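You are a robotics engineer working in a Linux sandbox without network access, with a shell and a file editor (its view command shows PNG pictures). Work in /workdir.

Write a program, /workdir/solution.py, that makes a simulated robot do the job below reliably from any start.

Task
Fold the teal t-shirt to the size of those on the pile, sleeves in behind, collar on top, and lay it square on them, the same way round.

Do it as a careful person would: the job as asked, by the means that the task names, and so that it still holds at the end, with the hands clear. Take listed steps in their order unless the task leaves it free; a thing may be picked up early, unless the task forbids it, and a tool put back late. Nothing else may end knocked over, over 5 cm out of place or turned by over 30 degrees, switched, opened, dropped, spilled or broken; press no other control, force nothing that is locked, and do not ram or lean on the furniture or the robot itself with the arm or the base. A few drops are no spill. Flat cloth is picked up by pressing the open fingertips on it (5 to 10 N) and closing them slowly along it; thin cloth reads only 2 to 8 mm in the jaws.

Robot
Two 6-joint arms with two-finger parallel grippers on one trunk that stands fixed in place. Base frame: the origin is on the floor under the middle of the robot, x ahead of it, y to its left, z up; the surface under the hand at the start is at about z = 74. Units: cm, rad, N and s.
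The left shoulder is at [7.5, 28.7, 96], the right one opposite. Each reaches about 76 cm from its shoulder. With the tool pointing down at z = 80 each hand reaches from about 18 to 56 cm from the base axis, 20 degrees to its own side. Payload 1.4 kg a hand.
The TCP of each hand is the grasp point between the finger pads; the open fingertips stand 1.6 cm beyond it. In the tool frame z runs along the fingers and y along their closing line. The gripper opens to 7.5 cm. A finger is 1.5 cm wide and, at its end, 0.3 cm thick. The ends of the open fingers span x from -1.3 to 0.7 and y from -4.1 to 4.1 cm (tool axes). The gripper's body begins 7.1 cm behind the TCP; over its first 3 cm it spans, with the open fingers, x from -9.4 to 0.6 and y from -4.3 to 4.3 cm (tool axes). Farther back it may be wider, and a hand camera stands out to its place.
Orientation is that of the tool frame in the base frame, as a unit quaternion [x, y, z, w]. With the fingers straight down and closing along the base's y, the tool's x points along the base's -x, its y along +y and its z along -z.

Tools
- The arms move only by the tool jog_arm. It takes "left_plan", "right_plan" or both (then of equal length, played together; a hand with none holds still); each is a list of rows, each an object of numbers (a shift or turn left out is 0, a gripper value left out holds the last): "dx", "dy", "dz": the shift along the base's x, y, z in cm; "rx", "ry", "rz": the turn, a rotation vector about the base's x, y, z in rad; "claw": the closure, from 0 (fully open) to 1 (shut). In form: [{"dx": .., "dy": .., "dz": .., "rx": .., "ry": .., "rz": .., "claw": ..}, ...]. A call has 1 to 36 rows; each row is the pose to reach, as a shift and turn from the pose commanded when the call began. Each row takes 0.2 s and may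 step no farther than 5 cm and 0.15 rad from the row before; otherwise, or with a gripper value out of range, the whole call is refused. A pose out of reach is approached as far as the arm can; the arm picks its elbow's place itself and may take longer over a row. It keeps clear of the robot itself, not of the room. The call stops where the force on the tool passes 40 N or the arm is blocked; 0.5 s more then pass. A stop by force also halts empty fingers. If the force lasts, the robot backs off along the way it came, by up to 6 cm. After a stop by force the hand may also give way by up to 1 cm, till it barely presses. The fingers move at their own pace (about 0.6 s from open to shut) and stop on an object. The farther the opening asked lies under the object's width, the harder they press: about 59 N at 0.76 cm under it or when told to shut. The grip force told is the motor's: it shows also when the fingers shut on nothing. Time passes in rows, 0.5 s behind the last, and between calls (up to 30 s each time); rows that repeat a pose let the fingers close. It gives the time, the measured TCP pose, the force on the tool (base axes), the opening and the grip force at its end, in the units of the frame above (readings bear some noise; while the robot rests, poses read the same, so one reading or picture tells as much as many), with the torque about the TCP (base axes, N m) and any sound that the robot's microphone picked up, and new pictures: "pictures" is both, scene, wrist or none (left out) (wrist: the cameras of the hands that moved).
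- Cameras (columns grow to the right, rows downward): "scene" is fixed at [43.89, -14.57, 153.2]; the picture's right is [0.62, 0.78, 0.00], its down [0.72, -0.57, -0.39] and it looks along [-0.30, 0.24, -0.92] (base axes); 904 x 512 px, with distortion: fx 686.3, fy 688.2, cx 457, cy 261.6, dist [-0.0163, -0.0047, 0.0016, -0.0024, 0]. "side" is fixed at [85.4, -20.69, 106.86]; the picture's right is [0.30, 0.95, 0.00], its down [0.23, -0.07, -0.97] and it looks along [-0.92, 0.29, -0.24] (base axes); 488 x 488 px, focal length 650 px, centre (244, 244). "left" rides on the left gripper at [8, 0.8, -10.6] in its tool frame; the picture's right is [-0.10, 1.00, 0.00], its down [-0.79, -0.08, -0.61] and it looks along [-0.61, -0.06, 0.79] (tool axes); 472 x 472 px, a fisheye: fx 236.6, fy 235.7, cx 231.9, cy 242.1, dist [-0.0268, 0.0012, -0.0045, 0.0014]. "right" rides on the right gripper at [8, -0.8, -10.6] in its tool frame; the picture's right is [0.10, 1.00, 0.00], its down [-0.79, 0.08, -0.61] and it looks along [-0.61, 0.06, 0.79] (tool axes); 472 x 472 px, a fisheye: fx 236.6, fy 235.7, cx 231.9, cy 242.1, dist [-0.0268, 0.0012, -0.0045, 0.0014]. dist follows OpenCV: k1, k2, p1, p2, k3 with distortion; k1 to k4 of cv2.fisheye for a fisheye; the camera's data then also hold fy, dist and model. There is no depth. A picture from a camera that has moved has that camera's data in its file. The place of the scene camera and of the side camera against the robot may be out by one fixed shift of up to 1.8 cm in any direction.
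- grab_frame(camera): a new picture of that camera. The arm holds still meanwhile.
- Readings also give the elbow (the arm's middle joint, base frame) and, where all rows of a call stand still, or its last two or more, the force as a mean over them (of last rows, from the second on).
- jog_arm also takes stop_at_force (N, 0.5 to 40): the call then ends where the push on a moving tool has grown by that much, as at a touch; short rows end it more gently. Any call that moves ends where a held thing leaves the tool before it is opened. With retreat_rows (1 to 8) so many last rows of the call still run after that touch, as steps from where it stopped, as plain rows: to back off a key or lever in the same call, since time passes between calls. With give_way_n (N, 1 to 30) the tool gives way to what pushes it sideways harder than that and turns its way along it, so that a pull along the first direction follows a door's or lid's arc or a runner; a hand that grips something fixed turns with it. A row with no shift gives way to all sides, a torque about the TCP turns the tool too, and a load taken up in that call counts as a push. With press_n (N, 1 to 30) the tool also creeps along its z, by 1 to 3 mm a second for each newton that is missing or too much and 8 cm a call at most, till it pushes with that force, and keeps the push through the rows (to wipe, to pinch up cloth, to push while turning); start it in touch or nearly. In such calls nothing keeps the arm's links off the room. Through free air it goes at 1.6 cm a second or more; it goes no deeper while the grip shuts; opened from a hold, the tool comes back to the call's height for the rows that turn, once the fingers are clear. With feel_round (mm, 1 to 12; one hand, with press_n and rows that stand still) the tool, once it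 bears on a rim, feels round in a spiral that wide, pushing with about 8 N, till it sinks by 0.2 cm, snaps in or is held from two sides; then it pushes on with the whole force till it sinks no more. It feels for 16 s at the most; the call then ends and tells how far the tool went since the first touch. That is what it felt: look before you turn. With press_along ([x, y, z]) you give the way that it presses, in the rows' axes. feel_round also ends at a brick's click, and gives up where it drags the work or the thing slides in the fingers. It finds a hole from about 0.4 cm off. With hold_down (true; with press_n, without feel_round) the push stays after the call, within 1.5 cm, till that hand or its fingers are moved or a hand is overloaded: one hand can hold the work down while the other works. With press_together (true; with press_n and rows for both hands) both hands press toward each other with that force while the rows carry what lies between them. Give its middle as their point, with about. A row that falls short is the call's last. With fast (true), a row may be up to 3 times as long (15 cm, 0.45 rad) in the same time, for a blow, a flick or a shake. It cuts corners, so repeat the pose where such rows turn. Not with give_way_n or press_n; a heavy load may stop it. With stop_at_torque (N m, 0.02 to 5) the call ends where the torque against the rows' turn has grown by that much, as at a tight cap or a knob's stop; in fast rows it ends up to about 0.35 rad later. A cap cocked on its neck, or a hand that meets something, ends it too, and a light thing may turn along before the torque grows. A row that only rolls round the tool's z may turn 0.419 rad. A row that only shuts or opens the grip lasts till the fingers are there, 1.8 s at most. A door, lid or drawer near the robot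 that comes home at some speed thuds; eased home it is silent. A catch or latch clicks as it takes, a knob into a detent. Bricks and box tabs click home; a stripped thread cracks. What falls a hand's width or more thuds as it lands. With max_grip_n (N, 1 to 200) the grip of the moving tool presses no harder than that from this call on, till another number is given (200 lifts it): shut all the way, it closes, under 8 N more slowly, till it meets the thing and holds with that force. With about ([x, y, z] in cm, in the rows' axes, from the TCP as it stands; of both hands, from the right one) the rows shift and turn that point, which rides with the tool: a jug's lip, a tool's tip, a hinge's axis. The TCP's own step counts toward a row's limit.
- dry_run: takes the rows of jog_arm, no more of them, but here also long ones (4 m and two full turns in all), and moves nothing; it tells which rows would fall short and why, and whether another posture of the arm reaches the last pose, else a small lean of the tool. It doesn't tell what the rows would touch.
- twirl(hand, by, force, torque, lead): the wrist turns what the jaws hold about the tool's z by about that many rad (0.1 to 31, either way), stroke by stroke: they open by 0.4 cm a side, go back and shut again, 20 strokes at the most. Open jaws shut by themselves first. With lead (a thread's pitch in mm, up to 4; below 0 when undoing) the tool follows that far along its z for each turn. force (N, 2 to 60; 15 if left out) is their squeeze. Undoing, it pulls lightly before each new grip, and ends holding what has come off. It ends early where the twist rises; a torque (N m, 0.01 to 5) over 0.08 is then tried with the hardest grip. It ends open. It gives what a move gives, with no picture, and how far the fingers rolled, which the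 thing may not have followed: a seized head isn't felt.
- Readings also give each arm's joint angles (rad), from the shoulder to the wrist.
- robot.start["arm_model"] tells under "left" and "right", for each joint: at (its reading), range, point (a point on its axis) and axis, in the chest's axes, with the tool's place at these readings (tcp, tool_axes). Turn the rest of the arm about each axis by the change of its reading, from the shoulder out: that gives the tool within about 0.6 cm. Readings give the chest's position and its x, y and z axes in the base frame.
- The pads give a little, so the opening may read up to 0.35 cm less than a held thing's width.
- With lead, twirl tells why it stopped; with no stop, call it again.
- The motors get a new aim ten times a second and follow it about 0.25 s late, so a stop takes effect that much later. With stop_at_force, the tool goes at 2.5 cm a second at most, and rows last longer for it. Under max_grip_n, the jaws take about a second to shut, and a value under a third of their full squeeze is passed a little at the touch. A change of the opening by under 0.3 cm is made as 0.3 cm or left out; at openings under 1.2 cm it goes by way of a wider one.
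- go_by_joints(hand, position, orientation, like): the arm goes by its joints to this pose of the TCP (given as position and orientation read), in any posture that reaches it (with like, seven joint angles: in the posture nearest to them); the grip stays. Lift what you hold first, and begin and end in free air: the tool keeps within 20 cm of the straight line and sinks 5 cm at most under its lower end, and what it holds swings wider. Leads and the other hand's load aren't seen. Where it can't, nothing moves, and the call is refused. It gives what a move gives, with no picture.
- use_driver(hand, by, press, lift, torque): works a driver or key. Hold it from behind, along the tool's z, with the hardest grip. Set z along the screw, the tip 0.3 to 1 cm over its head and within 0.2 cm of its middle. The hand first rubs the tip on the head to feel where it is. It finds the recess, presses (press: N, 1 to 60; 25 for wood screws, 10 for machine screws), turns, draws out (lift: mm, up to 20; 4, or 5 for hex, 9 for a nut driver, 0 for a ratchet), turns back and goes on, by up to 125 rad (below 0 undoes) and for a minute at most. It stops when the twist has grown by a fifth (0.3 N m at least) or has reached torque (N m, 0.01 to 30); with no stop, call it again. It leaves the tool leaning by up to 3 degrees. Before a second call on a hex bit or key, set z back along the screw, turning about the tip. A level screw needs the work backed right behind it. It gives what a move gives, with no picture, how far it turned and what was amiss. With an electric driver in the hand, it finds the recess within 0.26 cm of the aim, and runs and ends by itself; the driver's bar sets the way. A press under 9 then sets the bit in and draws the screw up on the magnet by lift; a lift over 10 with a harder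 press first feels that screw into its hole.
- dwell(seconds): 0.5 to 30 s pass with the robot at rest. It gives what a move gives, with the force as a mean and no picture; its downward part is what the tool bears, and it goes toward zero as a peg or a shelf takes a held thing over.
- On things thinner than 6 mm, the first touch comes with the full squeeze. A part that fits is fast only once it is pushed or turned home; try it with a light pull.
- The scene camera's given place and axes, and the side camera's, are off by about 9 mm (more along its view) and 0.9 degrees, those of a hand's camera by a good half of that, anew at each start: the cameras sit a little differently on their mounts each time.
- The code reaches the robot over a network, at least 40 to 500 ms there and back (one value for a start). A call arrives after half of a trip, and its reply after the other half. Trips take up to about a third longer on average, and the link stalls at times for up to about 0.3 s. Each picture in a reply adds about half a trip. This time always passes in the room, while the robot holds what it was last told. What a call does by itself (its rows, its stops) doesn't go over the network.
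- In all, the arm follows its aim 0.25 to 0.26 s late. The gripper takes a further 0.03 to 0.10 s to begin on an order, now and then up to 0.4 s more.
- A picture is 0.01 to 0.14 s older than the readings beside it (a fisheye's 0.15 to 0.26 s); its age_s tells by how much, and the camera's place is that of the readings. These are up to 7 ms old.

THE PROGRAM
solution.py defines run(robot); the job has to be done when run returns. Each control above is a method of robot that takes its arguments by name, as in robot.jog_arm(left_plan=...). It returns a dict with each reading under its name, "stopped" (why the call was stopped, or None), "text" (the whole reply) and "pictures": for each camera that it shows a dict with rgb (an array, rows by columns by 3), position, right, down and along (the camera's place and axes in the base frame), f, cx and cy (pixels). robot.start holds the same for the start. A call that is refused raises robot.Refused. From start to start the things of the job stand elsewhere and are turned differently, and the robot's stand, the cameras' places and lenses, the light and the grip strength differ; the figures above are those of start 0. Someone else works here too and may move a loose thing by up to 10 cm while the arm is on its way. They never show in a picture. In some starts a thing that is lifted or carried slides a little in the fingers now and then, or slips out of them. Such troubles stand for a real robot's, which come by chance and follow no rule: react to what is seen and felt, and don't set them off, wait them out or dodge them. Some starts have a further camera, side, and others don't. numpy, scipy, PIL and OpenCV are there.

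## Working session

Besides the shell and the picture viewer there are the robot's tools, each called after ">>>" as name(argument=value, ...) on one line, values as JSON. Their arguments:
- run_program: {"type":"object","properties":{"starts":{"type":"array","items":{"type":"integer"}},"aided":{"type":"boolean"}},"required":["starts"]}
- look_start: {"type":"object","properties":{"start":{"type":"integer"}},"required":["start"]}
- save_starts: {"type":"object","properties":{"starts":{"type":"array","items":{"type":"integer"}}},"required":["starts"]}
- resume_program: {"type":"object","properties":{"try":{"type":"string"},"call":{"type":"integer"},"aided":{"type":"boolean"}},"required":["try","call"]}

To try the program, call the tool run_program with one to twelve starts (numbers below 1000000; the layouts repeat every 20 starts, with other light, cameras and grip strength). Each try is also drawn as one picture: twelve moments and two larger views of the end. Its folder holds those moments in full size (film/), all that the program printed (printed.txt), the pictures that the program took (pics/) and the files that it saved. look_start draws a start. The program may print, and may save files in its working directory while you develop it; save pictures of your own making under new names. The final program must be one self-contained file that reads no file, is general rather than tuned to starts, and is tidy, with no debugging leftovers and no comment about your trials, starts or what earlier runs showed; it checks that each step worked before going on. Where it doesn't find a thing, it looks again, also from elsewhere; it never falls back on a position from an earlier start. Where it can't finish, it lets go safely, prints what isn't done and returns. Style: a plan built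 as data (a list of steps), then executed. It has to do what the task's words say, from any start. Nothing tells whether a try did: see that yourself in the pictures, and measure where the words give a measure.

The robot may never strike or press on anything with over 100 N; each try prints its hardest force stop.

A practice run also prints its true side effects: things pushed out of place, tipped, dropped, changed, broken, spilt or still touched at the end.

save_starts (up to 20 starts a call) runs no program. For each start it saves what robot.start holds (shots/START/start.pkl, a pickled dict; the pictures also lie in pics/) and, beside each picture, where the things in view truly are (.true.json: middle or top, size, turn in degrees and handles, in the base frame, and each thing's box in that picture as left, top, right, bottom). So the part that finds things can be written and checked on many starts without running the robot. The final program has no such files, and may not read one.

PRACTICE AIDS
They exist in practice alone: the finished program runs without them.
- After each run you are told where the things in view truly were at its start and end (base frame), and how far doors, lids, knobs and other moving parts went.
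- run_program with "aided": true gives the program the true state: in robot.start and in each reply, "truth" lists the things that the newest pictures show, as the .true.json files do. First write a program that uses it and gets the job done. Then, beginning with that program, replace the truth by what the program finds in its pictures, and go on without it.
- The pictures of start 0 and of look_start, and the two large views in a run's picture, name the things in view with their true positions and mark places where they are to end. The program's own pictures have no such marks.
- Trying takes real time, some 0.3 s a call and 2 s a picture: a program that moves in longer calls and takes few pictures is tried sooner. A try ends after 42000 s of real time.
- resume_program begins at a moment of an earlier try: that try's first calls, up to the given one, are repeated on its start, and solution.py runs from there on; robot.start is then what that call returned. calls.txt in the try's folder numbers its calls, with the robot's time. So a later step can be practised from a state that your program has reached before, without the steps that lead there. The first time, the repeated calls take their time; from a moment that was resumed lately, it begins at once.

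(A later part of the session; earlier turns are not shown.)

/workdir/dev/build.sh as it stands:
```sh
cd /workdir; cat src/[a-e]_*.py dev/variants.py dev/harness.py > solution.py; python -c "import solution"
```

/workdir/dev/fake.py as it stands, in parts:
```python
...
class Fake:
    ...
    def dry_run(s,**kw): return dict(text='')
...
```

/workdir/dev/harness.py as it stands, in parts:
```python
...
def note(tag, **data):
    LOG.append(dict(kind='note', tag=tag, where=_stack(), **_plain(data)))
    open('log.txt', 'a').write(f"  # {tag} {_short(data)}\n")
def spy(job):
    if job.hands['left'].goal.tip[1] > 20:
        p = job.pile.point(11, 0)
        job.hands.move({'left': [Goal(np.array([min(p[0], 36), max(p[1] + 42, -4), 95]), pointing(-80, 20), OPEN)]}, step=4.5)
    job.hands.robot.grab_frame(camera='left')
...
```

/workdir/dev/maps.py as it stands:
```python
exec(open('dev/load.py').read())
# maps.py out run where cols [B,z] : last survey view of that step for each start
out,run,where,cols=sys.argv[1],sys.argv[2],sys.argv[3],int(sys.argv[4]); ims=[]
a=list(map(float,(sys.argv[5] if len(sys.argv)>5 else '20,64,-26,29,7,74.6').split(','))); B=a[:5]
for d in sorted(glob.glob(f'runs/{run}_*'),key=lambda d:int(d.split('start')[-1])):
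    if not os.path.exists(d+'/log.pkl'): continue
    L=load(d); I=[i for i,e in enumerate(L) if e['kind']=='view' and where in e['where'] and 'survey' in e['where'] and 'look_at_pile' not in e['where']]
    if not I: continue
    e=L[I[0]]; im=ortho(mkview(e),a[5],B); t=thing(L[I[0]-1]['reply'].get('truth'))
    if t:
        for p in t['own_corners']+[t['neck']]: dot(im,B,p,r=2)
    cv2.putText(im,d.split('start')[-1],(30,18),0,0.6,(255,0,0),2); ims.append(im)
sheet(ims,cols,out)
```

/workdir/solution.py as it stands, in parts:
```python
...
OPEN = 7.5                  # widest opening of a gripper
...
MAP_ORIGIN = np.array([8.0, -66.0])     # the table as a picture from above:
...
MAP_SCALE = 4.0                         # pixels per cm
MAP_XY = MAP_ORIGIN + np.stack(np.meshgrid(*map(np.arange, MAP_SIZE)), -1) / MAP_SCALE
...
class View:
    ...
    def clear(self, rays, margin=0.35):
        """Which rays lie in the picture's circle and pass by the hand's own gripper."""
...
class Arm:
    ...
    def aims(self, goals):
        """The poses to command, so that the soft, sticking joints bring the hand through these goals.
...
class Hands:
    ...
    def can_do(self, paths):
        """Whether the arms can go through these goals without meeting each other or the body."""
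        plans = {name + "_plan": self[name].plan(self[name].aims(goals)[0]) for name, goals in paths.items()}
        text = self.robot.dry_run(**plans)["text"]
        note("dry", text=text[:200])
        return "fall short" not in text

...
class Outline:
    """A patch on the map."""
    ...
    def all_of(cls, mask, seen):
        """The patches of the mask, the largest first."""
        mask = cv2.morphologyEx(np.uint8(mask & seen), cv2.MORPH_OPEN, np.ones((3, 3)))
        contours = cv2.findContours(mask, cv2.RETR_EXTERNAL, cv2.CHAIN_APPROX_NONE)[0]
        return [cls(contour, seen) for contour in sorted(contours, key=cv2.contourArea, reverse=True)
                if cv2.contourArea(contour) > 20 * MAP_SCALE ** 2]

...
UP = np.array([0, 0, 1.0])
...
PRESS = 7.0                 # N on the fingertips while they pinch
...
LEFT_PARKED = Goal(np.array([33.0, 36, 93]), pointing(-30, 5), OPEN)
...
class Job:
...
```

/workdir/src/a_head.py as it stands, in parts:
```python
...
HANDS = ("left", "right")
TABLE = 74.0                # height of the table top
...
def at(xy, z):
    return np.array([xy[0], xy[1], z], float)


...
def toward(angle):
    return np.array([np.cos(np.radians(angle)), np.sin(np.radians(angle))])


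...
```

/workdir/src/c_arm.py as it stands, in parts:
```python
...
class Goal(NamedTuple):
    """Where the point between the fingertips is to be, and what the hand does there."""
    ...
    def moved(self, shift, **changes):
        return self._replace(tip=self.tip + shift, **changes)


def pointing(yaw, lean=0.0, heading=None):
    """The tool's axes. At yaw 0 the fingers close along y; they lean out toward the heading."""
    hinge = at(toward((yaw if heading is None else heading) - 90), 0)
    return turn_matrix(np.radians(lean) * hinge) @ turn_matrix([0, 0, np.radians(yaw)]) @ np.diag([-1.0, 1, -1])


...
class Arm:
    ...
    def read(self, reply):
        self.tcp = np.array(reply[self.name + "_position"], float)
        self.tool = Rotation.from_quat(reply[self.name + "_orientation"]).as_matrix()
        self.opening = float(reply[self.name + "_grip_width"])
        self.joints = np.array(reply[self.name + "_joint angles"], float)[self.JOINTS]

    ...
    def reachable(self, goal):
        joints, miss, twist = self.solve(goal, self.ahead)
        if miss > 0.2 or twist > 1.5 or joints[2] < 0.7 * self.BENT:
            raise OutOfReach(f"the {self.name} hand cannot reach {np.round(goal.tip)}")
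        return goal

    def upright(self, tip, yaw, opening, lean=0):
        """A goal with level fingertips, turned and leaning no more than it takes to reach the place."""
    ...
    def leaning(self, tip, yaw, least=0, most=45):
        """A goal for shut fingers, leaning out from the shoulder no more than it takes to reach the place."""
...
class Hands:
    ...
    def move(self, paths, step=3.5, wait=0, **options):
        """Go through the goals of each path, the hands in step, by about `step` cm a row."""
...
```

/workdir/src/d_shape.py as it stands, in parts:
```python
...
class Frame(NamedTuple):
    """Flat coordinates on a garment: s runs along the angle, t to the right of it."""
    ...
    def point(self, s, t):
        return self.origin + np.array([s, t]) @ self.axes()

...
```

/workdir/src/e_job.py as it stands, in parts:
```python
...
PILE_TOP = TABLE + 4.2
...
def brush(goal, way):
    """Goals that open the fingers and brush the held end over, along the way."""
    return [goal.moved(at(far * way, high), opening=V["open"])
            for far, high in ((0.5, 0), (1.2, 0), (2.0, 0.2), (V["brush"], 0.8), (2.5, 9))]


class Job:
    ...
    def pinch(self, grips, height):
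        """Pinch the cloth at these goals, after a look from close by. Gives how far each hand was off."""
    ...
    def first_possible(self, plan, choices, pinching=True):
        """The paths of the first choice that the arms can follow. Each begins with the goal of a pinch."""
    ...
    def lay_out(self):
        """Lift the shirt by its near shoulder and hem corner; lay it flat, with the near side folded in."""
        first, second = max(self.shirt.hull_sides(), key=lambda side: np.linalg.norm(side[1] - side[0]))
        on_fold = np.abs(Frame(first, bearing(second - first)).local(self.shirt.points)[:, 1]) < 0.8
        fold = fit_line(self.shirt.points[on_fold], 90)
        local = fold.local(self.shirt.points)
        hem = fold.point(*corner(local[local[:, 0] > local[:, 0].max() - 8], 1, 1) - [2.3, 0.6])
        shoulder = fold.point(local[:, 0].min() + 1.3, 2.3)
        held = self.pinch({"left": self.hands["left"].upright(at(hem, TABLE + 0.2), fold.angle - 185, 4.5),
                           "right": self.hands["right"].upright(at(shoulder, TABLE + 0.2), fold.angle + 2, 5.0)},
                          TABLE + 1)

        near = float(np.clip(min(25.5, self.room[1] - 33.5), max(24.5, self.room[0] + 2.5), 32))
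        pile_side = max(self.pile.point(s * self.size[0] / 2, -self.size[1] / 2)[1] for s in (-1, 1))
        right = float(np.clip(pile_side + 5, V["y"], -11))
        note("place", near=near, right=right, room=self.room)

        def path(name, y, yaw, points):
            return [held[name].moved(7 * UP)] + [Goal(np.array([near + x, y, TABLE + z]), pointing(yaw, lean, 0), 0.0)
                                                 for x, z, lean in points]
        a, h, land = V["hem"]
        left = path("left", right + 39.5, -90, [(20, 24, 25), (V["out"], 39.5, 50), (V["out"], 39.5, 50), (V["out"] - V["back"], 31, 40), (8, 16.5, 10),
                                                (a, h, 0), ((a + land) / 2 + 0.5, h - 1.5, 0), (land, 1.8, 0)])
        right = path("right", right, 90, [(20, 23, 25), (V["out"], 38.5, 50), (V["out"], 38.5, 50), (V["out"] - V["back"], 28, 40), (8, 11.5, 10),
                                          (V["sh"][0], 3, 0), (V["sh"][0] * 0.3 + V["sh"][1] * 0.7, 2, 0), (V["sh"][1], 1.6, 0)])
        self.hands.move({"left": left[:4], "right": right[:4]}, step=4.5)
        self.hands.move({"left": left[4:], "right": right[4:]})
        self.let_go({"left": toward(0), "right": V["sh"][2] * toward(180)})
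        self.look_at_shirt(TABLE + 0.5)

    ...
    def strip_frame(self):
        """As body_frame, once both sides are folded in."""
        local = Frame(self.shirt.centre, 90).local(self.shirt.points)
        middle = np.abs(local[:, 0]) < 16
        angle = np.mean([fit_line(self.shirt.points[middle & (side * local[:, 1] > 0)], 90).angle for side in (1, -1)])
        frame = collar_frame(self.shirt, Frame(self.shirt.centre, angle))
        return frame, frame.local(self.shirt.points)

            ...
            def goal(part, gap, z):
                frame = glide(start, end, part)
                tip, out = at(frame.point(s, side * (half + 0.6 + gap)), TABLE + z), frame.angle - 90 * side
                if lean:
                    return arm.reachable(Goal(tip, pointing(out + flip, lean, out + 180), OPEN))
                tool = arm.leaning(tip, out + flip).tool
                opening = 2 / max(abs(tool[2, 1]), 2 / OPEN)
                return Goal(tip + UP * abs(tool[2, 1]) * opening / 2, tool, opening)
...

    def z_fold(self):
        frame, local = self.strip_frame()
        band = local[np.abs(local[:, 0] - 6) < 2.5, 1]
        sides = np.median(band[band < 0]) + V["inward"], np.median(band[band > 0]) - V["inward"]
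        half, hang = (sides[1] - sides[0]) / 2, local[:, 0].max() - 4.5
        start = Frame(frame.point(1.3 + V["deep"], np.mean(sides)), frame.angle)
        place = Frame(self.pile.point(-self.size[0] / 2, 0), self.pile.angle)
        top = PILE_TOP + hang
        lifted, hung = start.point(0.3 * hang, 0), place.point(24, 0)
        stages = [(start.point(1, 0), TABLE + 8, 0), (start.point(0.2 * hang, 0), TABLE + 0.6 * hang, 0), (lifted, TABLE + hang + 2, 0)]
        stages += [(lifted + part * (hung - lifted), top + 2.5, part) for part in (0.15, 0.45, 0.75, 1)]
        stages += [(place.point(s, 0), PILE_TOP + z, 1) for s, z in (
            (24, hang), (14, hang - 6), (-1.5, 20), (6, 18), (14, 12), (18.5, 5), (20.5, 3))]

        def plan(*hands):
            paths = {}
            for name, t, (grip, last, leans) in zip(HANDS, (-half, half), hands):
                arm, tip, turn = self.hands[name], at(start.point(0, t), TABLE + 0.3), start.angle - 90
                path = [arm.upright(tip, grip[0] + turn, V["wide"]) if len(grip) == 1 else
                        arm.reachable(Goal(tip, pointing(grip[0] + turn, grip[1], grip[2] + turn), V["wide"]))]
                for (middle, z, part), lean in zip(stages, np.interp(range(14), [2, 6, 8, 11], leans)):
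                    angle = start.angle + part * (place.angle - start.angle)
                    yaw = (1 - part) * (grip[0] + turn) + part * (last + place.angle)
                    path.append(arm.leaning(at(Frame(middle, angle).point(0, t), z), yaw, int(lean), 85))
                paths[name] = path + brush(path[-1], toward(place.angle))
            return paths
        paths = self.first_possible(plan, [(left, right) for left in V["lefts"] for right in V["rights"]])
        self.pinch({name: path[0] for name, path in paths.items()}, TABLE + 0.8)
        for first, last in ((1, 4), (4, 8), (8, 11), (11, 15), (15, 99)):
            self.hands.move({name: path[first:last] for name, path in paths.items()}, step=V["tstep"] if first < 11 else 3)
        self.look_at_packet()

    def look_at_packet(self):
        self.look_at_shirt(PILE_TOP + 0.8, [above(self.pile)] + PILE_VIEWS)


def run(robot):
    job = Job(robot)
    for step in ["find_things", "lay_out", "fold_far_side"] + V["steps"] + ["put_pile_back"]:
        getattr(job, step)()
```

View /workdir/runs/015_start1889/film.png

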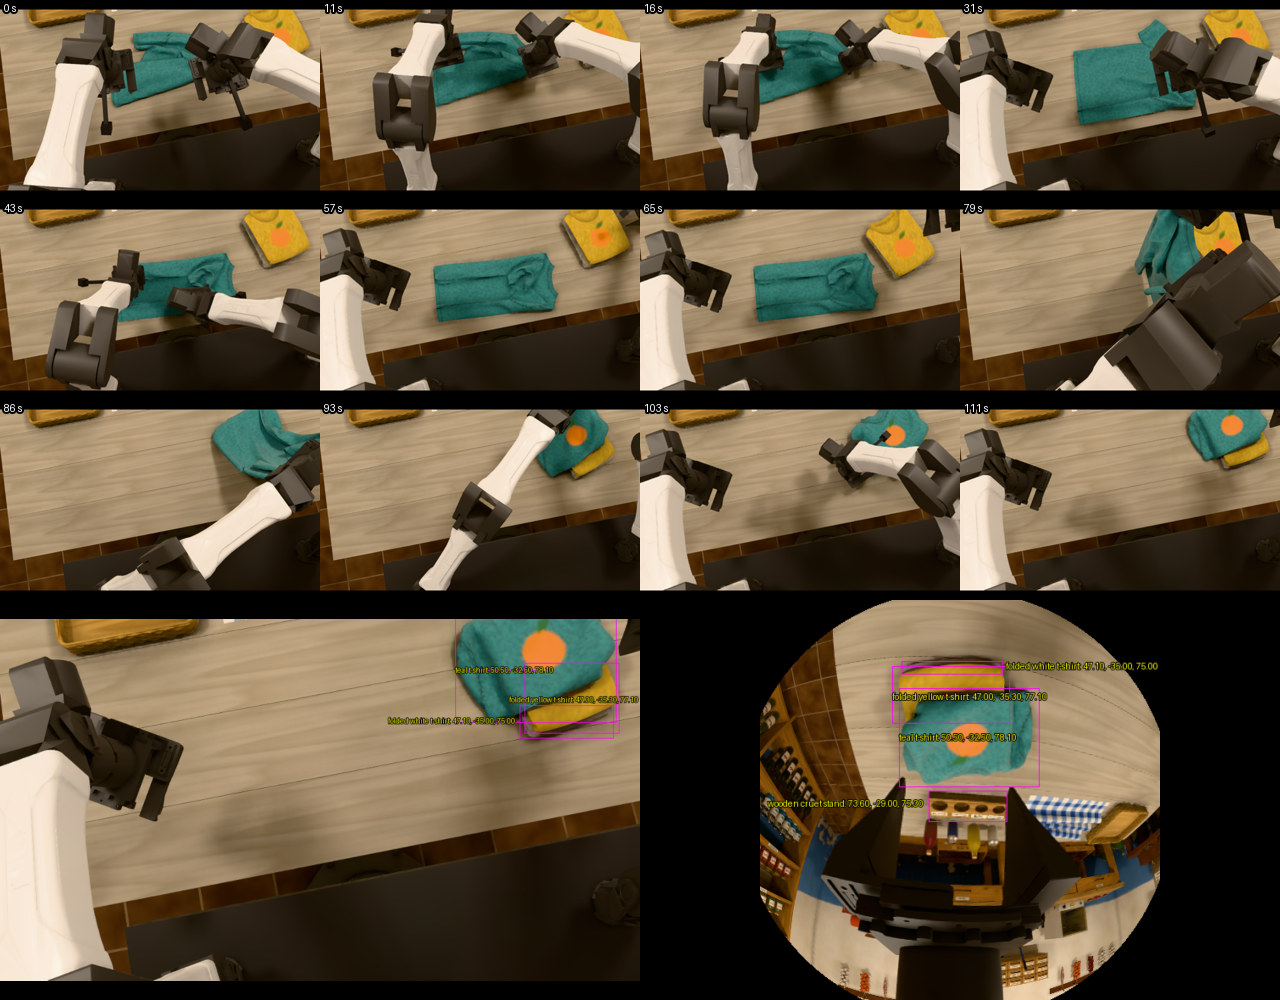

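```bash
cd /workdir; python dev/maps.py view/m.jpg 015 fold_far_side 4 18,50,-22,32,7,74.8; python - <<'E'
import json,glob
print(open('shots/4/pics/'+sorted(__import__('os').listdir('shots/4/pics'))[0]).read()[:100] if 0 else '')
f=sorted(glob.glob('shots/4/**/*.true.json',recursive=True)); print(f)
print(open(f[0]).read()[:2500])
E
```

```text
['shots/4/pics/000_left.true.json', 'shots/4/pics/000_right.true.json', 'shots/4/pics/000_scene.true.json', 'shots/4/pics/000_side.true.json']
{"time_s": 0.0, "things": [{"name": "teal t-shirt", "centre": [39.6, -1.8, 75.2], "corners": [[46.4, -18.2, 74.2], [47.5, 14.9, 74.2], [33.1, 19.5, 74.6], [31.6, -22.7, 75.6]], "top_z": 77.5, "own_corners": [[47.1, 15.1, 75.1], [42.6, 12.4, 74.2], [54.1, 2.6, 74.8], [41.0, -11.5, 74.6]], "lies_open": 0.47, "neck": [40.8, -19.5, 74.2], "box": [73, 175, 321, 294]}, {"name": "folded yellow t-shirt", "centre": [38.6, -40.8, 77.1], "size": [18.9, 22.9, 2.1], "yaw": -78.0, "tilt": 0, "foot_top_z": [76.1, 78.2], "box": [-2, 216, 80, 308]}, {"name": "folded white t-shirt", "centre": [38.5, -39.9, 75.0], "size": [18.9, 22.9, 2.1], "yaw": -80.0, "tilt": 0, "foot_top_z": [73.8, 76.2], "box": [2, 205, 81, 289]}]}
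```

View /workdir/view/m.jpg

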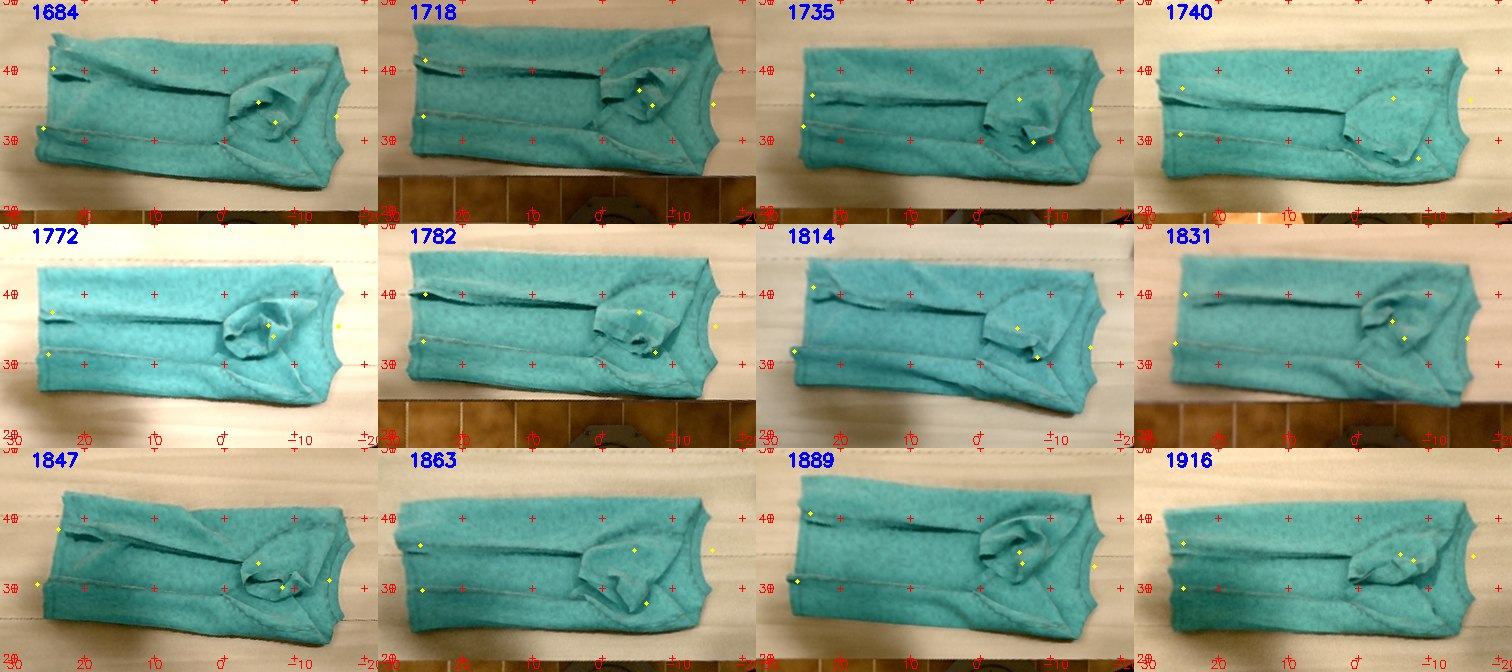

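```bash
cd /workdir; python dev/maps.py view/m.jpg 015 fold_in_half 3 18,50,-22,14,12,75.5; grep -h "chosen\|held" runs/015_start{1684,1718,1735,1740,1772,1782,1814,1831,1847}/log.txt | cut -c1-200 | grep -A1 "25, 0\|12, -45\], \[-15\|30, -109" | head -40
```

```text
  # chosen {'choice': [[[-25, 0, -25], [0, 32, -80], 1.0, 2.0], [[58, 28, 55], [0, 30, 95], 1.3, 1.0]]}
  # held {'widths': {'left': 0.31, 'right': 0.31}}
--
  # chosen {'choice': [[[-25, 0, -25], [0, 32, -80], 1.0, 2.0], [[58, 28, 55], [0, 30, 95], 1.3, 1.0]]}
  # held {'widths': {'left': 0.31, 'right': 0.18}}
--
  # chosen {'choice': [[[-25, 0, -25], [0, 32, -80], 1.0, 2.0], [[58, 28, 55], [0, 30, 95], 1.3, 1.0]]}
  # held {'widths': {'left': 0.32, 'right': 0.32}}
--
  # chosen {'choice': [[[-25, 0, -25], [0, 32, -80], 1.0, 2.0], [[70, 30, 62], [0, 30, 95], 1.3, 1.0]]}
  # held {'widths': {'left': 0.37, 'right': 0.25}}
--
  # chosen {'choice': [[[-25, 0, -25], [0, 32, -80], 1.0, 2.0], [[58, 28, 55], [0, 30, 95], 1.3, 1.0]]}
  # held {'widths': {'left': 0.34, 'right': 0.3}}
--
  # chosen {'choice': [[[-25, 0, -25], [0, 32, -80], 1.0, 2.0], [[58, 28, 55], [0, 30, 95], 1.3, 1.0]]}
  # held {'widths': {'left': 0.31, 'right': 0.31}}
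--
  # chosen {'choice': [[[-25, 0, -25], [0, 32, -80], 1.0, 2.0], [[58, 28, 55], [0, 30, 95], 1.3, 1.0]]}
  # held {'widths': {'left': 0.28, 'right': 0.25}}
--
  # chosen {'choice': [[[-25, 0, -25], [0, 32, -80], 1.0, 2.0], [[58, 28, 55], [0, 30, 95], 1.3, 1.0]]}
  # held {'widths': {'left': 0.49, 'right': 0.51}}
--
  # chosen {'choice': [[[-25, 0, -25], [0, 32, -80], 1.0, 2.0], [[58, 28, 55], [0, 30, 95], 1.3, 1.0]]}
  # held {'widths': {'left': 0.33, 'right': 0.21}}
```

View /workdir/view/m.jpg

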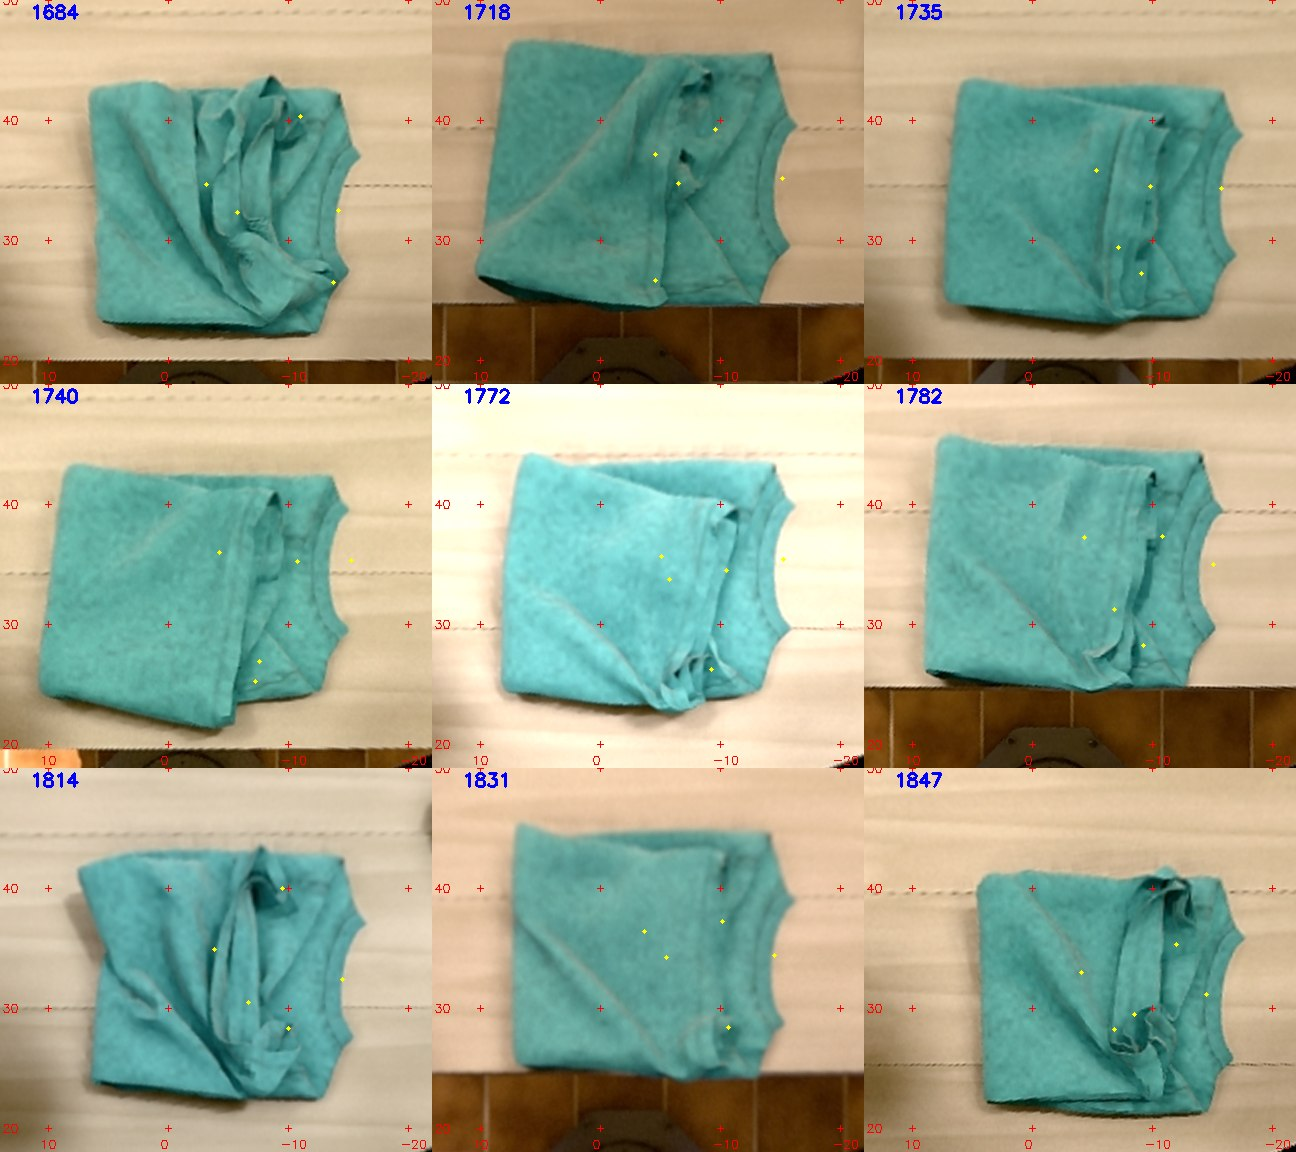

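```bash
cd /workdir; python - <<'E'
import re
s=open('src/e_job.py').read()
a=s.index("    def z_fold(self):"); b=s.index("    def look_at_packet(self):")
s=s[:a]+'''    def z_fold(self):
        frame, local = self.strip_frame()
        band = local[np.abs(local[:, 0] - 6) < 2.5, 1]
        sides = np.median(band[band < 0]) + V["inward"], np.median(band[band > 0]) - V["inward"]
        half, hang = (sides[1] - sides[0]) / 2, local[:, 0].max() - 3 - V["deep"]
        start = Frame(frame.point(1.3 + V["deep"], np.mean(sides)), frame.angle)
        place = Frame(self.pile.point(-self.size[0] / 2, 0), self.pile.angle)
        note("zfold", start=start, place=place, half=half, hang=hang)
        top = PILE_TOP + hang + 2.5
        lifted, hung = start.point(0.15 * hang, 0), place.point(V["hem_s"], 0)
        # middle, height, part of the turn, part of the twist, part of the untwist, slack
        stages = [(start.point(1, 0), TABLE + 8, 0, 0, 0), (start.point(0.15 * hang, 0), TABLE + 0.6 * hang, 0, 0.6, 0),
                  (lifted, TABLE + hang - 2, 0, 1, 0)]
        stages += [(lifted + part * (hung - lifted), top, part, 1, 0) for part in (0.2, 0.45, 0.75, 1)]
        stages += [(place.point(s, 0), PILE_TOP + z, 1, 1, back) for s, z, back in
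                   [(V["hem_s"], hang, 0), (V["hem_s"] - 8, hang - 5, 0)] + V["path"]]

        def plan(*hands):
            paths = {}
            for name, side, (grip, leans) in zip(HANDS, (-1, 1), hands):
                arm, tip, turn = self.hands[name], at(start.point(0, side * half), TABLE + 0.3), start.angle - 90
                path = [arm.upright(tip, grip[0] + turn, V["wide"]) if len(grip) == 1 else
                        arm.reachable(Goal(tip, pointing(grip[0] + turn, grip[1], grip[2] + turn), V["wide"]))]
                for (middle, z, part, twist, back), lean in zip(stages, np.interp(range(len(stages)), [2, 6, 9, 12], leans)):
                    angle = start.angle + part * (place.angle - start.angle)
                    yaw = angle - 90 + (1 - back) * ((1 - twist) * grip[0] + twist * side * V["phi"][0]) + back * side * V["phi"][1]
                    path.append(arm.leaning(at(Frame(middle, angle).point(0, side * (half - V["slack"] * twist * (1 - back))), z), yaw, int(lean), 85))
                paths[name] = path + brush(path[-1], V["tbrush"] * toward(place.angle - side * V["splay"]))
            return paths
        paths = self.first_possible(plan, [(left, right) for left in V["lefts"] for right in V["rights"]])
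        held = self.pinch({name: path[0] for name, path in paths.items()}, TABLE + 0.8)
        paths = {name: [goal.moved((held[name].tip - path[0].tip) * [1, 1, 0]) for goal in path] for name, path in paths.items()}
        n = len(stages) + 1
        for first, last, step in ((1, 4, 4), (4, 8, 3), (8, 11, 3), (11, 13, 3), (13, n, 3), (n, 99, 3)):
            self.hands.move({name: path[first:last] for name, path in paths.items()}, step=step)
        self.look_at_packet()
        spy(self)

'''+s[b:]
s=s.replace('V["steps"] + ["put_pile_back"]','V["steps"]').replace("min(25.5, self.room[1] - 33.5)","min(V[\"near\"], self.room[1] - 33.5)")
open('src/e_job.py','w').write(s)
open('dev/variants.py','w').write('''
LEFTS = [(g, l) for g in ((-55, 18, -55), (-75, 22, -75), (-90, 24, -90)) for l in ((25, 40, 30, 0), (35, 55, 45, 45))]
LEFTS2 = LEFTS[2:]
def rights(yaw): return [((yaw,), l) for l in ((0, 30, 0, 0), (0, 0, 0, 0), (20, 45, 25, 25))]
ARC = [(0, 21.5, 0), (5, 18.5, 0), (12, 13, 0.3), (17, 6.5, 0.8), (19, 3.2, 1)]
LOW = [(0, 21.5, 0), (3, 17.5, 0), (9.5, 11.5, 0.3), (16, 5.5, 0.8), (19, 3.2, 1)]
BACK = [(-3, 21, 0), (3, 18.5, 0), (12, 13, 0.3), (17, 6.5, 0.8), (19, 3.2, 1)]
V = dict(arch=1.5, open=3.5, brush=3.5, y=-14.5, hem=(-2.2, 5.8, 3.7), sh=(2, 1, 0.7), out=28, back=2, near=26.5,
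         cuff=(1.0, -1.0), grab=1.5, loss=1.3, farlean=25, edges=(9.8, 9.6), fopen=4.5, fhem=(2.0, 0.6), fz=2.2,
         steps=["bring_pile_near", "z_fold"], reach=64, beyond=-2, pstep=2.0,
         lefts=LEFTS, rights=rights(45), deep=1.5, inward=1.8, wide=4.5, tbrush=1, splay=0,
         hem_s=18.5, path=ARC, phi=(45, 45), slack=0,
         film=('z_fold',))
VARIANTS = [dict(),
            dict(phi=(45, 0), path=LOW),
            dict(phi=(70, 20), rights=rights(55)),
            dict(phi=(70, 20), rights=rights(55), path=LOW, slack=1),
            dict(phi=(85, 45), lefts=LEFTS2, rights=rights(75), deep=2.0, inward=1.5),
            dict(phi=(25, 0), path=BACK),
            dict(phi=(55, 10), inward=3.0, deep=2.5, wide=5.5),
            dict(phi=(55, 10), inward=3.0, deep=3.5, wide=4.5, path=LOW),
            dict(phi=(55, -20), slack=1.5, splay=30),
            dict(phi=(55, 10), inward=1.2, deep=1.0, wide=4.0, hem_s=17, splay=30),
            dict(phi=(55, 30), hem_s=21, path=BACK),
            dict(phi=(70, 0), inward=2.5, deep=2.2, lefts=LEFTS2, rights=rights(75), slack=0.5)]
''')
E
sed -i 's/^def spy(job):/def spy(job):\n    p = job.pile.point(0, -30)\n    job.hands.move({"left": [job.hands["left"].upright(at(p, 88), job.pile.angle - 90, OPEN, 36)], "right": [Goal(np.array([30.0, -48, 100]), pointing(0, 14), OPEN)]}, step=4.5)\n    job.hands.view("left")\ndef spy_old(job):/' dev/harness.py
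sh dev/build.sh; for k in 0 4 8; do python dev/fake.py $((1920+20*k)) 900 | cut -c1-220; done
```

```text
-0.0], 'right': [-0.0, 0.0, -0.0]}
53 jog_arm z_fold/move/jog t=110.3 real=4 stop=None | l n=8 p=[45.92, -19.89, 91.7] F=[0, 0, 0] w=3.5 g=0 | r n=8 p=[49.22, -35.31, 92.0] F=[0, 0, 0] w=3.5 g=0
  # miss {'left': [-0.01, 0.01, -0.0], 'right': [-0.0, -0.0, -0.0]}
54 jog_arm z_fold/look_at_packet/look_at_shirt/survey/move/jog t=114.3 real=4 stop=None | l n=16 p=[32.88, 36.07, 94.59] F=[0, 0, 0] w=7.5 g=0 | r n=16 p=[31.93, -30.06, 101.55] F=[0, 0, 0] w=7.5 g=0
  # miss {'left': [-0.0, -0.0, -0.0], 'right': [-0.0, 0.0, -0.0]}
55 grab_frame z_fold/look_at_packet/look_at_shirt/survey/view t=114.6 real=4 stop=None
56 jog_arm z_fold/spy/move/jog t=117.2 real=4 stop=None | l n=9 p=[31.71, 0.37, 89.29] F=[0, 0, 0] w=7.5 g=0 | r n=9 p=[29.61, -48.0, 101.55] F=[0, 0, 0] w=7.5 g=0
  # miss {'left': [-0.0, 0.0, -0.0], 'right': [-0.0, 0.0, -0.0]}
57 grab_frame z_fold/spy/view t=117.5 real=4 stop=None

 0.01], 'right': [-0.0, 0.0, -0.0]}
53 jog_arm z_fold/move/jog t=110.3 real=4 stop=None | l n=8 p=[45.86, -19.62, 91.71] F=[0, 0, 0] w=3.5 g=0 | r n=8 p=[49.28, -35.62, 92.0] F=[0, 0, 0] w=3.5 g=0
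  # miss {'left': [-0.0, 0.0, -0.0], 'right': [-0.0, -0.0, -0.0]}
54 jog_arm z_fold/look_at_packet/look_at_shirt/survey/move/jog t=114.3 real=4 stop=None | l n=16 p=[32.88, 36.07, 94.59] F=[0, 0, 0] w=7.5 g=0 | r n=16 p=[31.93, -30.06, 101.55] F=[0, 0, 0] w=7.5 g=0
  # miss {'left': [-0.0, -0.0, -0.0], 'right': [-0.0, 0.0, -0.0]}
55 grab_frame z_fold/look_at_packet/look_at_shirt/survey/view t=114.6 real=4 stop=None
56 jog_arm z_fold/spy/move/jog t=117.2 real=4 stop=None | l n=9 p=[31.71, 0.37, 89.29] F=[0, 0, 0] w=7.5 g=0 | r n=9 p=[29.61, -48.0, 101.55] F=[0, 0, 0] w=7.5 g=0
  # miss {'left': [-0.0, 0.0, -0.0], 'right': [-0.0, 0.0, -0.0]}
57 grab_frame z_fold/spy/view t=117.5 real=4 stop=None

.0], 'right': [-0.0, -0.0, -0.0]}
53 jog_arm z_fold/move/jog t=111.1 real=4 stop=None | l n=7 p=[45.31, -18.66, 91.63] F=[0, 0, 0] w=3.5 g=0 | r n=7 p=[49.1, -36.69, 92.0] F=[0, 0, 0] w=3.5 g=0
  # miss {'left': [-0.0, 0.0, -0.0], 'right': [-0.02, -0.08, -0.0]}
54 jog_arm z_fold/look_at_packet/look_at_shirt/survey/move/jog t=115.3 real=4 stop=None | l n=17 p=[32.88, 36.07, 94.59] F=[0, 0, 0] w=7.5 g=0 | r n=17 p=[31.93, -30.06, 101.55] F=[0, 0, 0] w=7.5 g=0
  # miss {'left': [-0.0, 0.0, -0.0], 'right': [-0.0, 0.0, -0.0]}
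55 grab_frame z_fold/look_at_packet/look_at_shirt/survey/view t=115.6 real=4 stop=None
56 jog_arm z_fold/spy/move/jog t=118.4 real=4 stop=None | l n=10 p=[31.71, 0.37, 89.29] F=[0, 0, 0] w=7.5 g=0 | r n=10 p=[29.61, -48.0, 101.55] F=[0, 0, 0] w=7.5 g=0
  # miss {'left': [-0.0, 0.0, -0.0], 'right': [-0.0, 0.0, -0.0]}
57 grab_frame z_fold/spy/view t=118.7 real=4 stop=None
```

```bash
cd /workdir; cat > dev/probe.py <<'E'

# ---- dry-run probe
class _Done(Exception): pass
def canned(job, near, y, pile):
    F = Frame(np.array([near + 9.6, y]), 90)
    P = [F.point(*p) for p in [(0, -5.2), (1.4, 0), (0, 5.2), (1.6, 9.6), (42.6, 9), (42.6, -9), (1.6, -9.6)]]
    m = cv2.fillPoly(np.zeros(MAP_XY.shape[:2], np.uint8), [np.int32((np.array(P) - MAP_ORIGIN) * MAP_SCALE)], 1) > 0
    job.shirt = Outline.all_of(m, np.ones_like(m))[0]
    job.pile, job.size, job.room = Frame(np.array(pile[:2], float), pile[2]), np.array([22.9, 18.9]), (15, 63)
def _all(self, plan, choices, pinching=True):
    res = ''
    for choice in choices:
        try: paths = plan(*choice)
        except OutOfReach as t: res += ' U' + str(t)[4]; continue
        full = {name: [path[0].moved(6 * UP), path[0]._replace(push=PRESS)] + path[1:] if pinching else path for name, path in paths.items()}
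        plans = {name + "_plan": self.hands[name].plan(self.hands[name].aims(goals)[0]) for name, goals in full.items()}
        try: text = self.hands.robot.dry_run(**plans)["text"]
        except Exception as e: res += ' X'; open('texts.txt', 'a').write(str(e) + '\n'); continue
        open('texts.txt', 'a').write(f"{choice} {text}\n")
        res += ' ok' if 'fall short' not in text else ' ' + '|'.join(re.findall(r"rows? ([\d\- ,toand]+)", text)[:1]).replace(' ', '')[:12]
    open('probe.txt', 'a').write(res + '\n')
    raise _Done
def run(robot):
    number = int(os.getcwd().split('start')[-1].split('_')[0]); base = dict(V)
    job = Job(robot); Job.first_possible = _all
    job.hands.move({"left": [LEFT_PARKED], "right": [Goal(np.array([35.0, -30, 100]), pointing(0, 14), OPEN)]}, step=4.5)
    near, y, pile = CASES[(number // 20) % len(CASES)]
    open('probe.txt', 'a').write(f"case {near, y, pile}\n")
    for i, v in enumerate(VARIANTS):
        V.clear(); V.update(base); V.update(v); canned(job, near, y, pile)
        open('probe.txt', 'a').write(f"v{i}:")
        try: getattr(job, PROBE)()
        except _Done: pass
CASES = [(24, -16, (40, -29, 12)), (25.5, -16, (43, -29, 22)), (25, -16, (36, -31, 0))]
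PROBE = 'z_fold'
E
cat src/[a-e]_*.py dev/variants.py dev/harness.py dev/probe.py > solution.py; python -c "import solution"
```

```text
(no output)
```

>>> run_program(starts=[1920,1940,1960], aided=true)

```text
start 1920: the program ran to its end; ended at 55 s after 205 calls; force stops 0; side effects: none; picture: runs/016_start1920/film.png
truly, at the start (base frame, cm): teal t-shirt middle [39.4, 2.7, 75.2], its own corners (two of the hem, then the upper outer ends) [[42.2, 21.0, 75.1], [38.6, 17.2, 74.2], [52.2, 10.7, 74.9], [43.3, -6.2, 74.6]], the middle of its top edge [45.2, -14.0, 74.2], 47% lying open; folded yellow t-shirt middle [45.3, -38.8, 77.1], turned -102.0 degrees; folded white t-shirt middle [45.1, -38.8, 75.0], turned -104.0 degrees
truly, at the end (base frame, cm): teal t-shirt middle [39.4, 2.7, 75.2], its own corners (two of the hem, then the upper outer ends) [[42.2, 21.0, 75.1], [38.6, 17.2, 74.2], [52.2, 10.7, 74.9], [43.3, -6.2, 74.6]], the middle of its top edge [45.2, -14.0, 74.2], 47% lying open; folded yellow t-shirt middle [45.3, -38.8, 77.1], turned -102.0 degrees; folded white t-shirt middle [45.1, -38.8, 75.0], turned -104.0 degrees

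start 1940: the program ran to its end; ended at 61 s after 205 calls; force stops 0; side effects: none; picture: runs/016_start1940/film.png
truly, at the start (base frame, cm): teal t-shirt middle [39.4, 2.7, 75.2], its own corners (two of the hem, then the upper outer ends) [[42.2, 21.0, 75.1], [38.6, 17.2, 74.2], [52.2, 10.7, 74.9], [43.3, -6.2, 74.6]], the middle of its top edge [45.2, -14.0, 74.2], 47% lying open; folded yellow t-shirt middle [45.3, -38.8, 77.1], turned -102.0 degrees; folded white t-shirt middle [45.1, -38.8, 75.0], turned -104.0 degrees
truly, at the end (base frame, cm): teal t-shirt middle [39.4, 2.7, 75.2], its own corners (two of the hem, then the upper outer ends) [[42.2, 21.0, 75.1], [38.6, 17.2, 74.2], [52.2, 10.7, 74.9], [43.3, -6.2, 74.6]], the middle of its top edge [45.2, -14.0, 74.2], 47% lying open; folded yellow t-shirt middle [45.3, -38.8, 77.1], turned -102.0 degrees; folded white t-shirt middle [45.1, -38.8, 75.0], turned -104.0 degrees

start 1960: the program ran to its end; ended at 60 s after 193 calls; force stops 0; side effects: none; picture: runs/016_start1960/film.png
truly, at the start (base frame, cm): teal t-shirt middle [39.4, 2.7, 75.2], its own corners (two of the hem, then the upper outer ends) [[42.2, 21.0, 75.1], [38.6, 17.2, 74.2], [52.2, 10.7, 74.9], [43.3, -6.2, 74.6]], the middle of its top edge [45.2, -14.0, 74.2], 47% lying open; folded yellow t-shirt middle [45.3, -38.8, 77.1], turned -102.0 degrees; folded white t-shirt middle [45.1, -38.8, 75.0], turned -104.0 degrees
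truly, at the end (base frame, cm): teal t-shirt middle [39.4, 2.7, 75.2], its own corners (two of the hem, then the upper outer ends) [[42.2, 21.0, 75.1], [38.6, 17.2, 74.2], [52.2, 10.7, 74.9], [43.3, -6.2, 74.6]], the middle of its top edge [45.2, -14.0, 74.2], 47% lying open; folded yellow t-shirt middle [45.3, -38.8, 77.1], turned -102.0 degrees; folded white t-shirt middle [45.1, -38.8, 75.0], turned -104.0 degrees
```

```bash
cd /workdir; cat runs/016_*/probe.txt; grep -v "every row" runs/016_start1920/texts.txt | cut -c1-420 | awk 'NR%12==1' | head
```

```text
case (24, -16, (40, -29, 12))
v0: ok ok 3,4,5 ok ok ok ok ok 4,5 ok ok ok ok ok 4,5 ok ok ok
v1: ok ok 3,4,5 ok ok ok ok ok 4,5 ok ok ok ok ok 4,5 ok ok ok
v2: ok ok 3,4,5 ok ok 5 ok ok 4,5 5 5 5 ok ok 4,5 5 5 5
v3: 4,5,6 4,5,6 3,4,5 5,6 5,6 5,6 4,5 4,5 4,5 5,6 5,6 5,6 5 5 4,5 5,6 5,6 5,6
v4: 5 5 3,4,5 ok ok ok 5 5 4,5 ok ok ok
v5: ok ok 3,4,5 ok ok ok ok ok 4,5 ok ok ok ok ok 5 ok ok ok
v6: 5,6 5,6 3 5 5 3,4,5,6 5,6 5,6 3,4,5,6 5 5 5 5,6 5,6 4,5,6 5 5 5
v7: 5,6 5 3 5 5 4,5 5,6 5,6 3,4,5,6 5 5 5 5,6 5,6 4,5,6 5 5 5
v8: 5 5 3,4,5 5 5 5 5 5 4,5 5 5 5 5 5 4,5 5 5 5
v9: ok ok 3,4 ok ok ok ok ok ok ok ok ok ok ok ok ok ok ok
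v10: ok ok 3,4,5 5 5 5 ok ok 4,5 ok ok ok ok ok 4,5 ok ok ok
v11: 4,5,6 4,5,6 3 5 5 3,4,5,6 4,5,6 4,5,6 3,4,5,6 5 5 5,6
case (25.5, -16, (43, -29, 22))
v0: ok ok 3,4,5 ok ok ok ok ok 4,5 ok ok ok ok ok 4,5 ok ok ok
v1: ok ok 3,4,5 ok ok ok ok ok 4,5 ok ok ok ok ok 4,5 ok ok ok
v2: 5 5 3,4,5 5 5 5 5 5 4,5 5 5 5 5 5 4,5 5 5 5
v3: 4,5 4,5 3,4,5 5,6 5 5 4,5 4,5 4,5 5 5 5 5 5 4,5 5 5 5
v4: 5,6 5,6 3,4,5 ok ok ok 5,6 5,6 4,5 ok ok ok
v5: ok ok 3,4,5 ok ok ok ok ok 4,5 ok ok ok ok ok 5 ok ok ok
v6: 4,5,6 4,5,6 3 5 5 3,4,5 4,5,6 4,5,6 3,4,5,6 5 5 5 5,6 5,6 4,5,6 5 5 5
v7: 4,5,6 4,5 3 5 5 5 5,6 5,6 3,4,5,6 5 5 5 5,6 5,6 4,5,6 5 5 5
v8: 4,5,6 4,5,6 3,4,5 5 5 5 5,6 5,6 4,5 5 5 5 5 5 4,5 5 5 5
v9: ok ok 3,4 ok ok ok ok ok ok ok ok ok ok ok ok ok ok ok
v10: ok ok 3,4,5 5 5 5 ok ok 4,5 5 5 5 ok ok 4,5 5 5 5
v11: 4,5,6 4,5,6 3 5 5,6 3,4,5,6 4,5,6 4,5,6 3,4,5,6 5 5,6 5,6
case (25, -16, (36, -31, 0))
v0: ok ok 3,4,5 ok ok ok ok ok 4,5 ok ok ok ok ok 4,5 ok ok ok
v1: ok ok 3,4,5 ok ok ok ok ok 4,5 ok ok ok ok ok 4,5 ok ok ok
v2: 5 5 3 5 5 5 5 5 4,5 5 5 5 5 5 4,5 5 5 5
v3: 4,5,6 4,5,6 3,6 5 5 5,6 4,5 4,5 4,5 ok ok 5,6 4,5 4,5 4,5 5,6 5,6 5,6
v4: Ul Ul Ul Ul Ul Ul Ul Ul Ul Ul Ul Ul
v5: ok ok 3,4 ok ok ok ok ok 4 ok ok ok ok ok ok ok ok ok
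v6: 4,5,6 4,5,6 3,4,5,6 5 5 3,4,5,6 4,5,6 4,5,6 3,4,5,6 5 5 5,6 4,5,6 4,5,6 4,5,6 5 5 5,6
v7: 4,5,6 4,5,6 3,4,5,6 5 5 5 4,5,6 4,5,6 3,4,5,6 5 5 5 5,6 5,6 4,5,6 5 5 5,6
v8: 4,5 4,5 3,4,5 5 5 5 4,5,6 4,5,6 4,5 5 5 5 5 5 4,5 5 5 5
v9: ok ok 4,5 ok ok ok ok ok 4 ok ok ok ok ok ok ok ok ok
v10: ok ok 3,4,5 5 5 5 ok ok 4,5 5 5 5 ok ok 4,5 5 5 5
v11: 4,5 4,5 3,4,5,6 5,6 5,6 3,4,5,6 4,5 4,5 3,4,5 5,6 5,6 5,6
(((-55, 18, -55), (25, 40, 30, 0)), ((45,), (20, 45, 25, 25))) left hand would fall short: row 3, 4, 5 (row 3: the arm would meet the other arm; short by 1.5 cm and 0.035 rad; another posture of the arm reaches the last pose)
(((-75, 22, -75), (35, 55, 45, 45)), ((55,), (0, 30, 0, 0))) left hand would fall short: row 5 (row 5: the arm would meet the other arm; short by 0.3 cm and 0.0 rad; another posture of the arm reaches the last pose)
right hand would fall short: row 3, 4 (row 3: the arm would meet the other arm; short by 1.8 cm and 0.07 rad; another posture of the arm reaches the last pose)
right hand would fall short: row 5, 6 (row 5: the arm would meet the other arm; short by 3.3 cm and 0.087 rad; another posture of the arm reaches the last pose)
(((-75, 22, -75), (25, 40, 30, 0)), ((75,), (0, 30, 0, 0))) left hand would fall short: row 5 (row 5: the arm would meet the other arm; short by 5.8 cm and 0.052 rad; another posture of the arm reaches the last pose)
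(((-75, 22, -75), (25, 40, 30, 0)), ((45,), (20, 45, 25, 25))) left hand would fall short: row 4, 5 (row 4: the arm would meet the other arm; short by 7.4 cm and 0.244 rad; another posture of the arm reaches the last pose)
right hand would fall short: row 5 (row 5: the arm would meet the other arm; short by 2.9 cm and 0.087 rad; another posture of the arm reaches the last pose)
(((-90, 24, -90), (25, 40, 30, 0)), ((45,), (20, 45, 25, 25))) left hand would fall short: row 4, 5, 6 (row 4: the arm would meet the other arm; short by 14.0 cm and 0.332 rad; another posture of the arm reaches the last pose)
(((-55, 18, -55), (35, 55, 45, 45)), ((45,), (20, 45, 25, 25))) left hand would fall short: row 4, 5 (row 4: the arm would meet the other arm; short by 14.4 cm and 0.035 rad; another posture of the arm reaches the last pose)
(((-75, 22, -75), (35, 55, 45, 45)), ((45,), (20, 45, 25, 25))) left hand would fall short: row 5 (row 5: the arm would meet the other arm; short by 5.1 cm and 0.07 rad; another posture of the arm reaches the last pose)
```

```bash
cd /workdir; python - <<'E'
s=open('src/e_job.py').read()
a=s.index("        lifted, hung = start.point(0.15 * hang, 0), place.point(V[\"hem_s\"], 0)"); b=s.index("        stages += [(place.point(s, 0), PILE_TOP + z, 1, 1, back)")
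s=s[:a]+'''        hung = place.point(V["hem_s"], 0)
        # middle, height, part of the turn, part of the twist, part of the untwist
        stages = [(start.origin + way * (hung - start.origin), z, turn, twist, 0) for way, z, turn, twist in (
            (0, TABLE + 8, 0, 0), (0.1, TABLE + 0.5 * hang, 0.12, 0), (0.25, TABLE + hang - 5, 0.35, 0.2),
            (0.42, top - 2, 0.6, 0.6), (0.6, top, 0.8, 0.9), (0.8, top, 0.95, 1), (1, top, 1, 1))]
'''+s[b:]
open('src/e_job.py','w').write(s)
s=open('dev/variants.py').read()
s=s.replace("((25, 40, 30, 0), (35, 55, 45, 45))","((25, 40, 30, 0), (40, 55, 45, 45), (55, 65, 55, 50))").replace("((0, 30, 0, 0), (0, 0, 0, 0), (20, 45, 25, 25))","((0, 30, 0, 0), (0, 0, 0, 0))")
open('dev/variants.py','w').write(s)
E
cat src/[a-e]_*.py dev/variants.py dev/harness.py dev/probe.py > solution.py; python -c "import solution"
```

```text
(no output)
```

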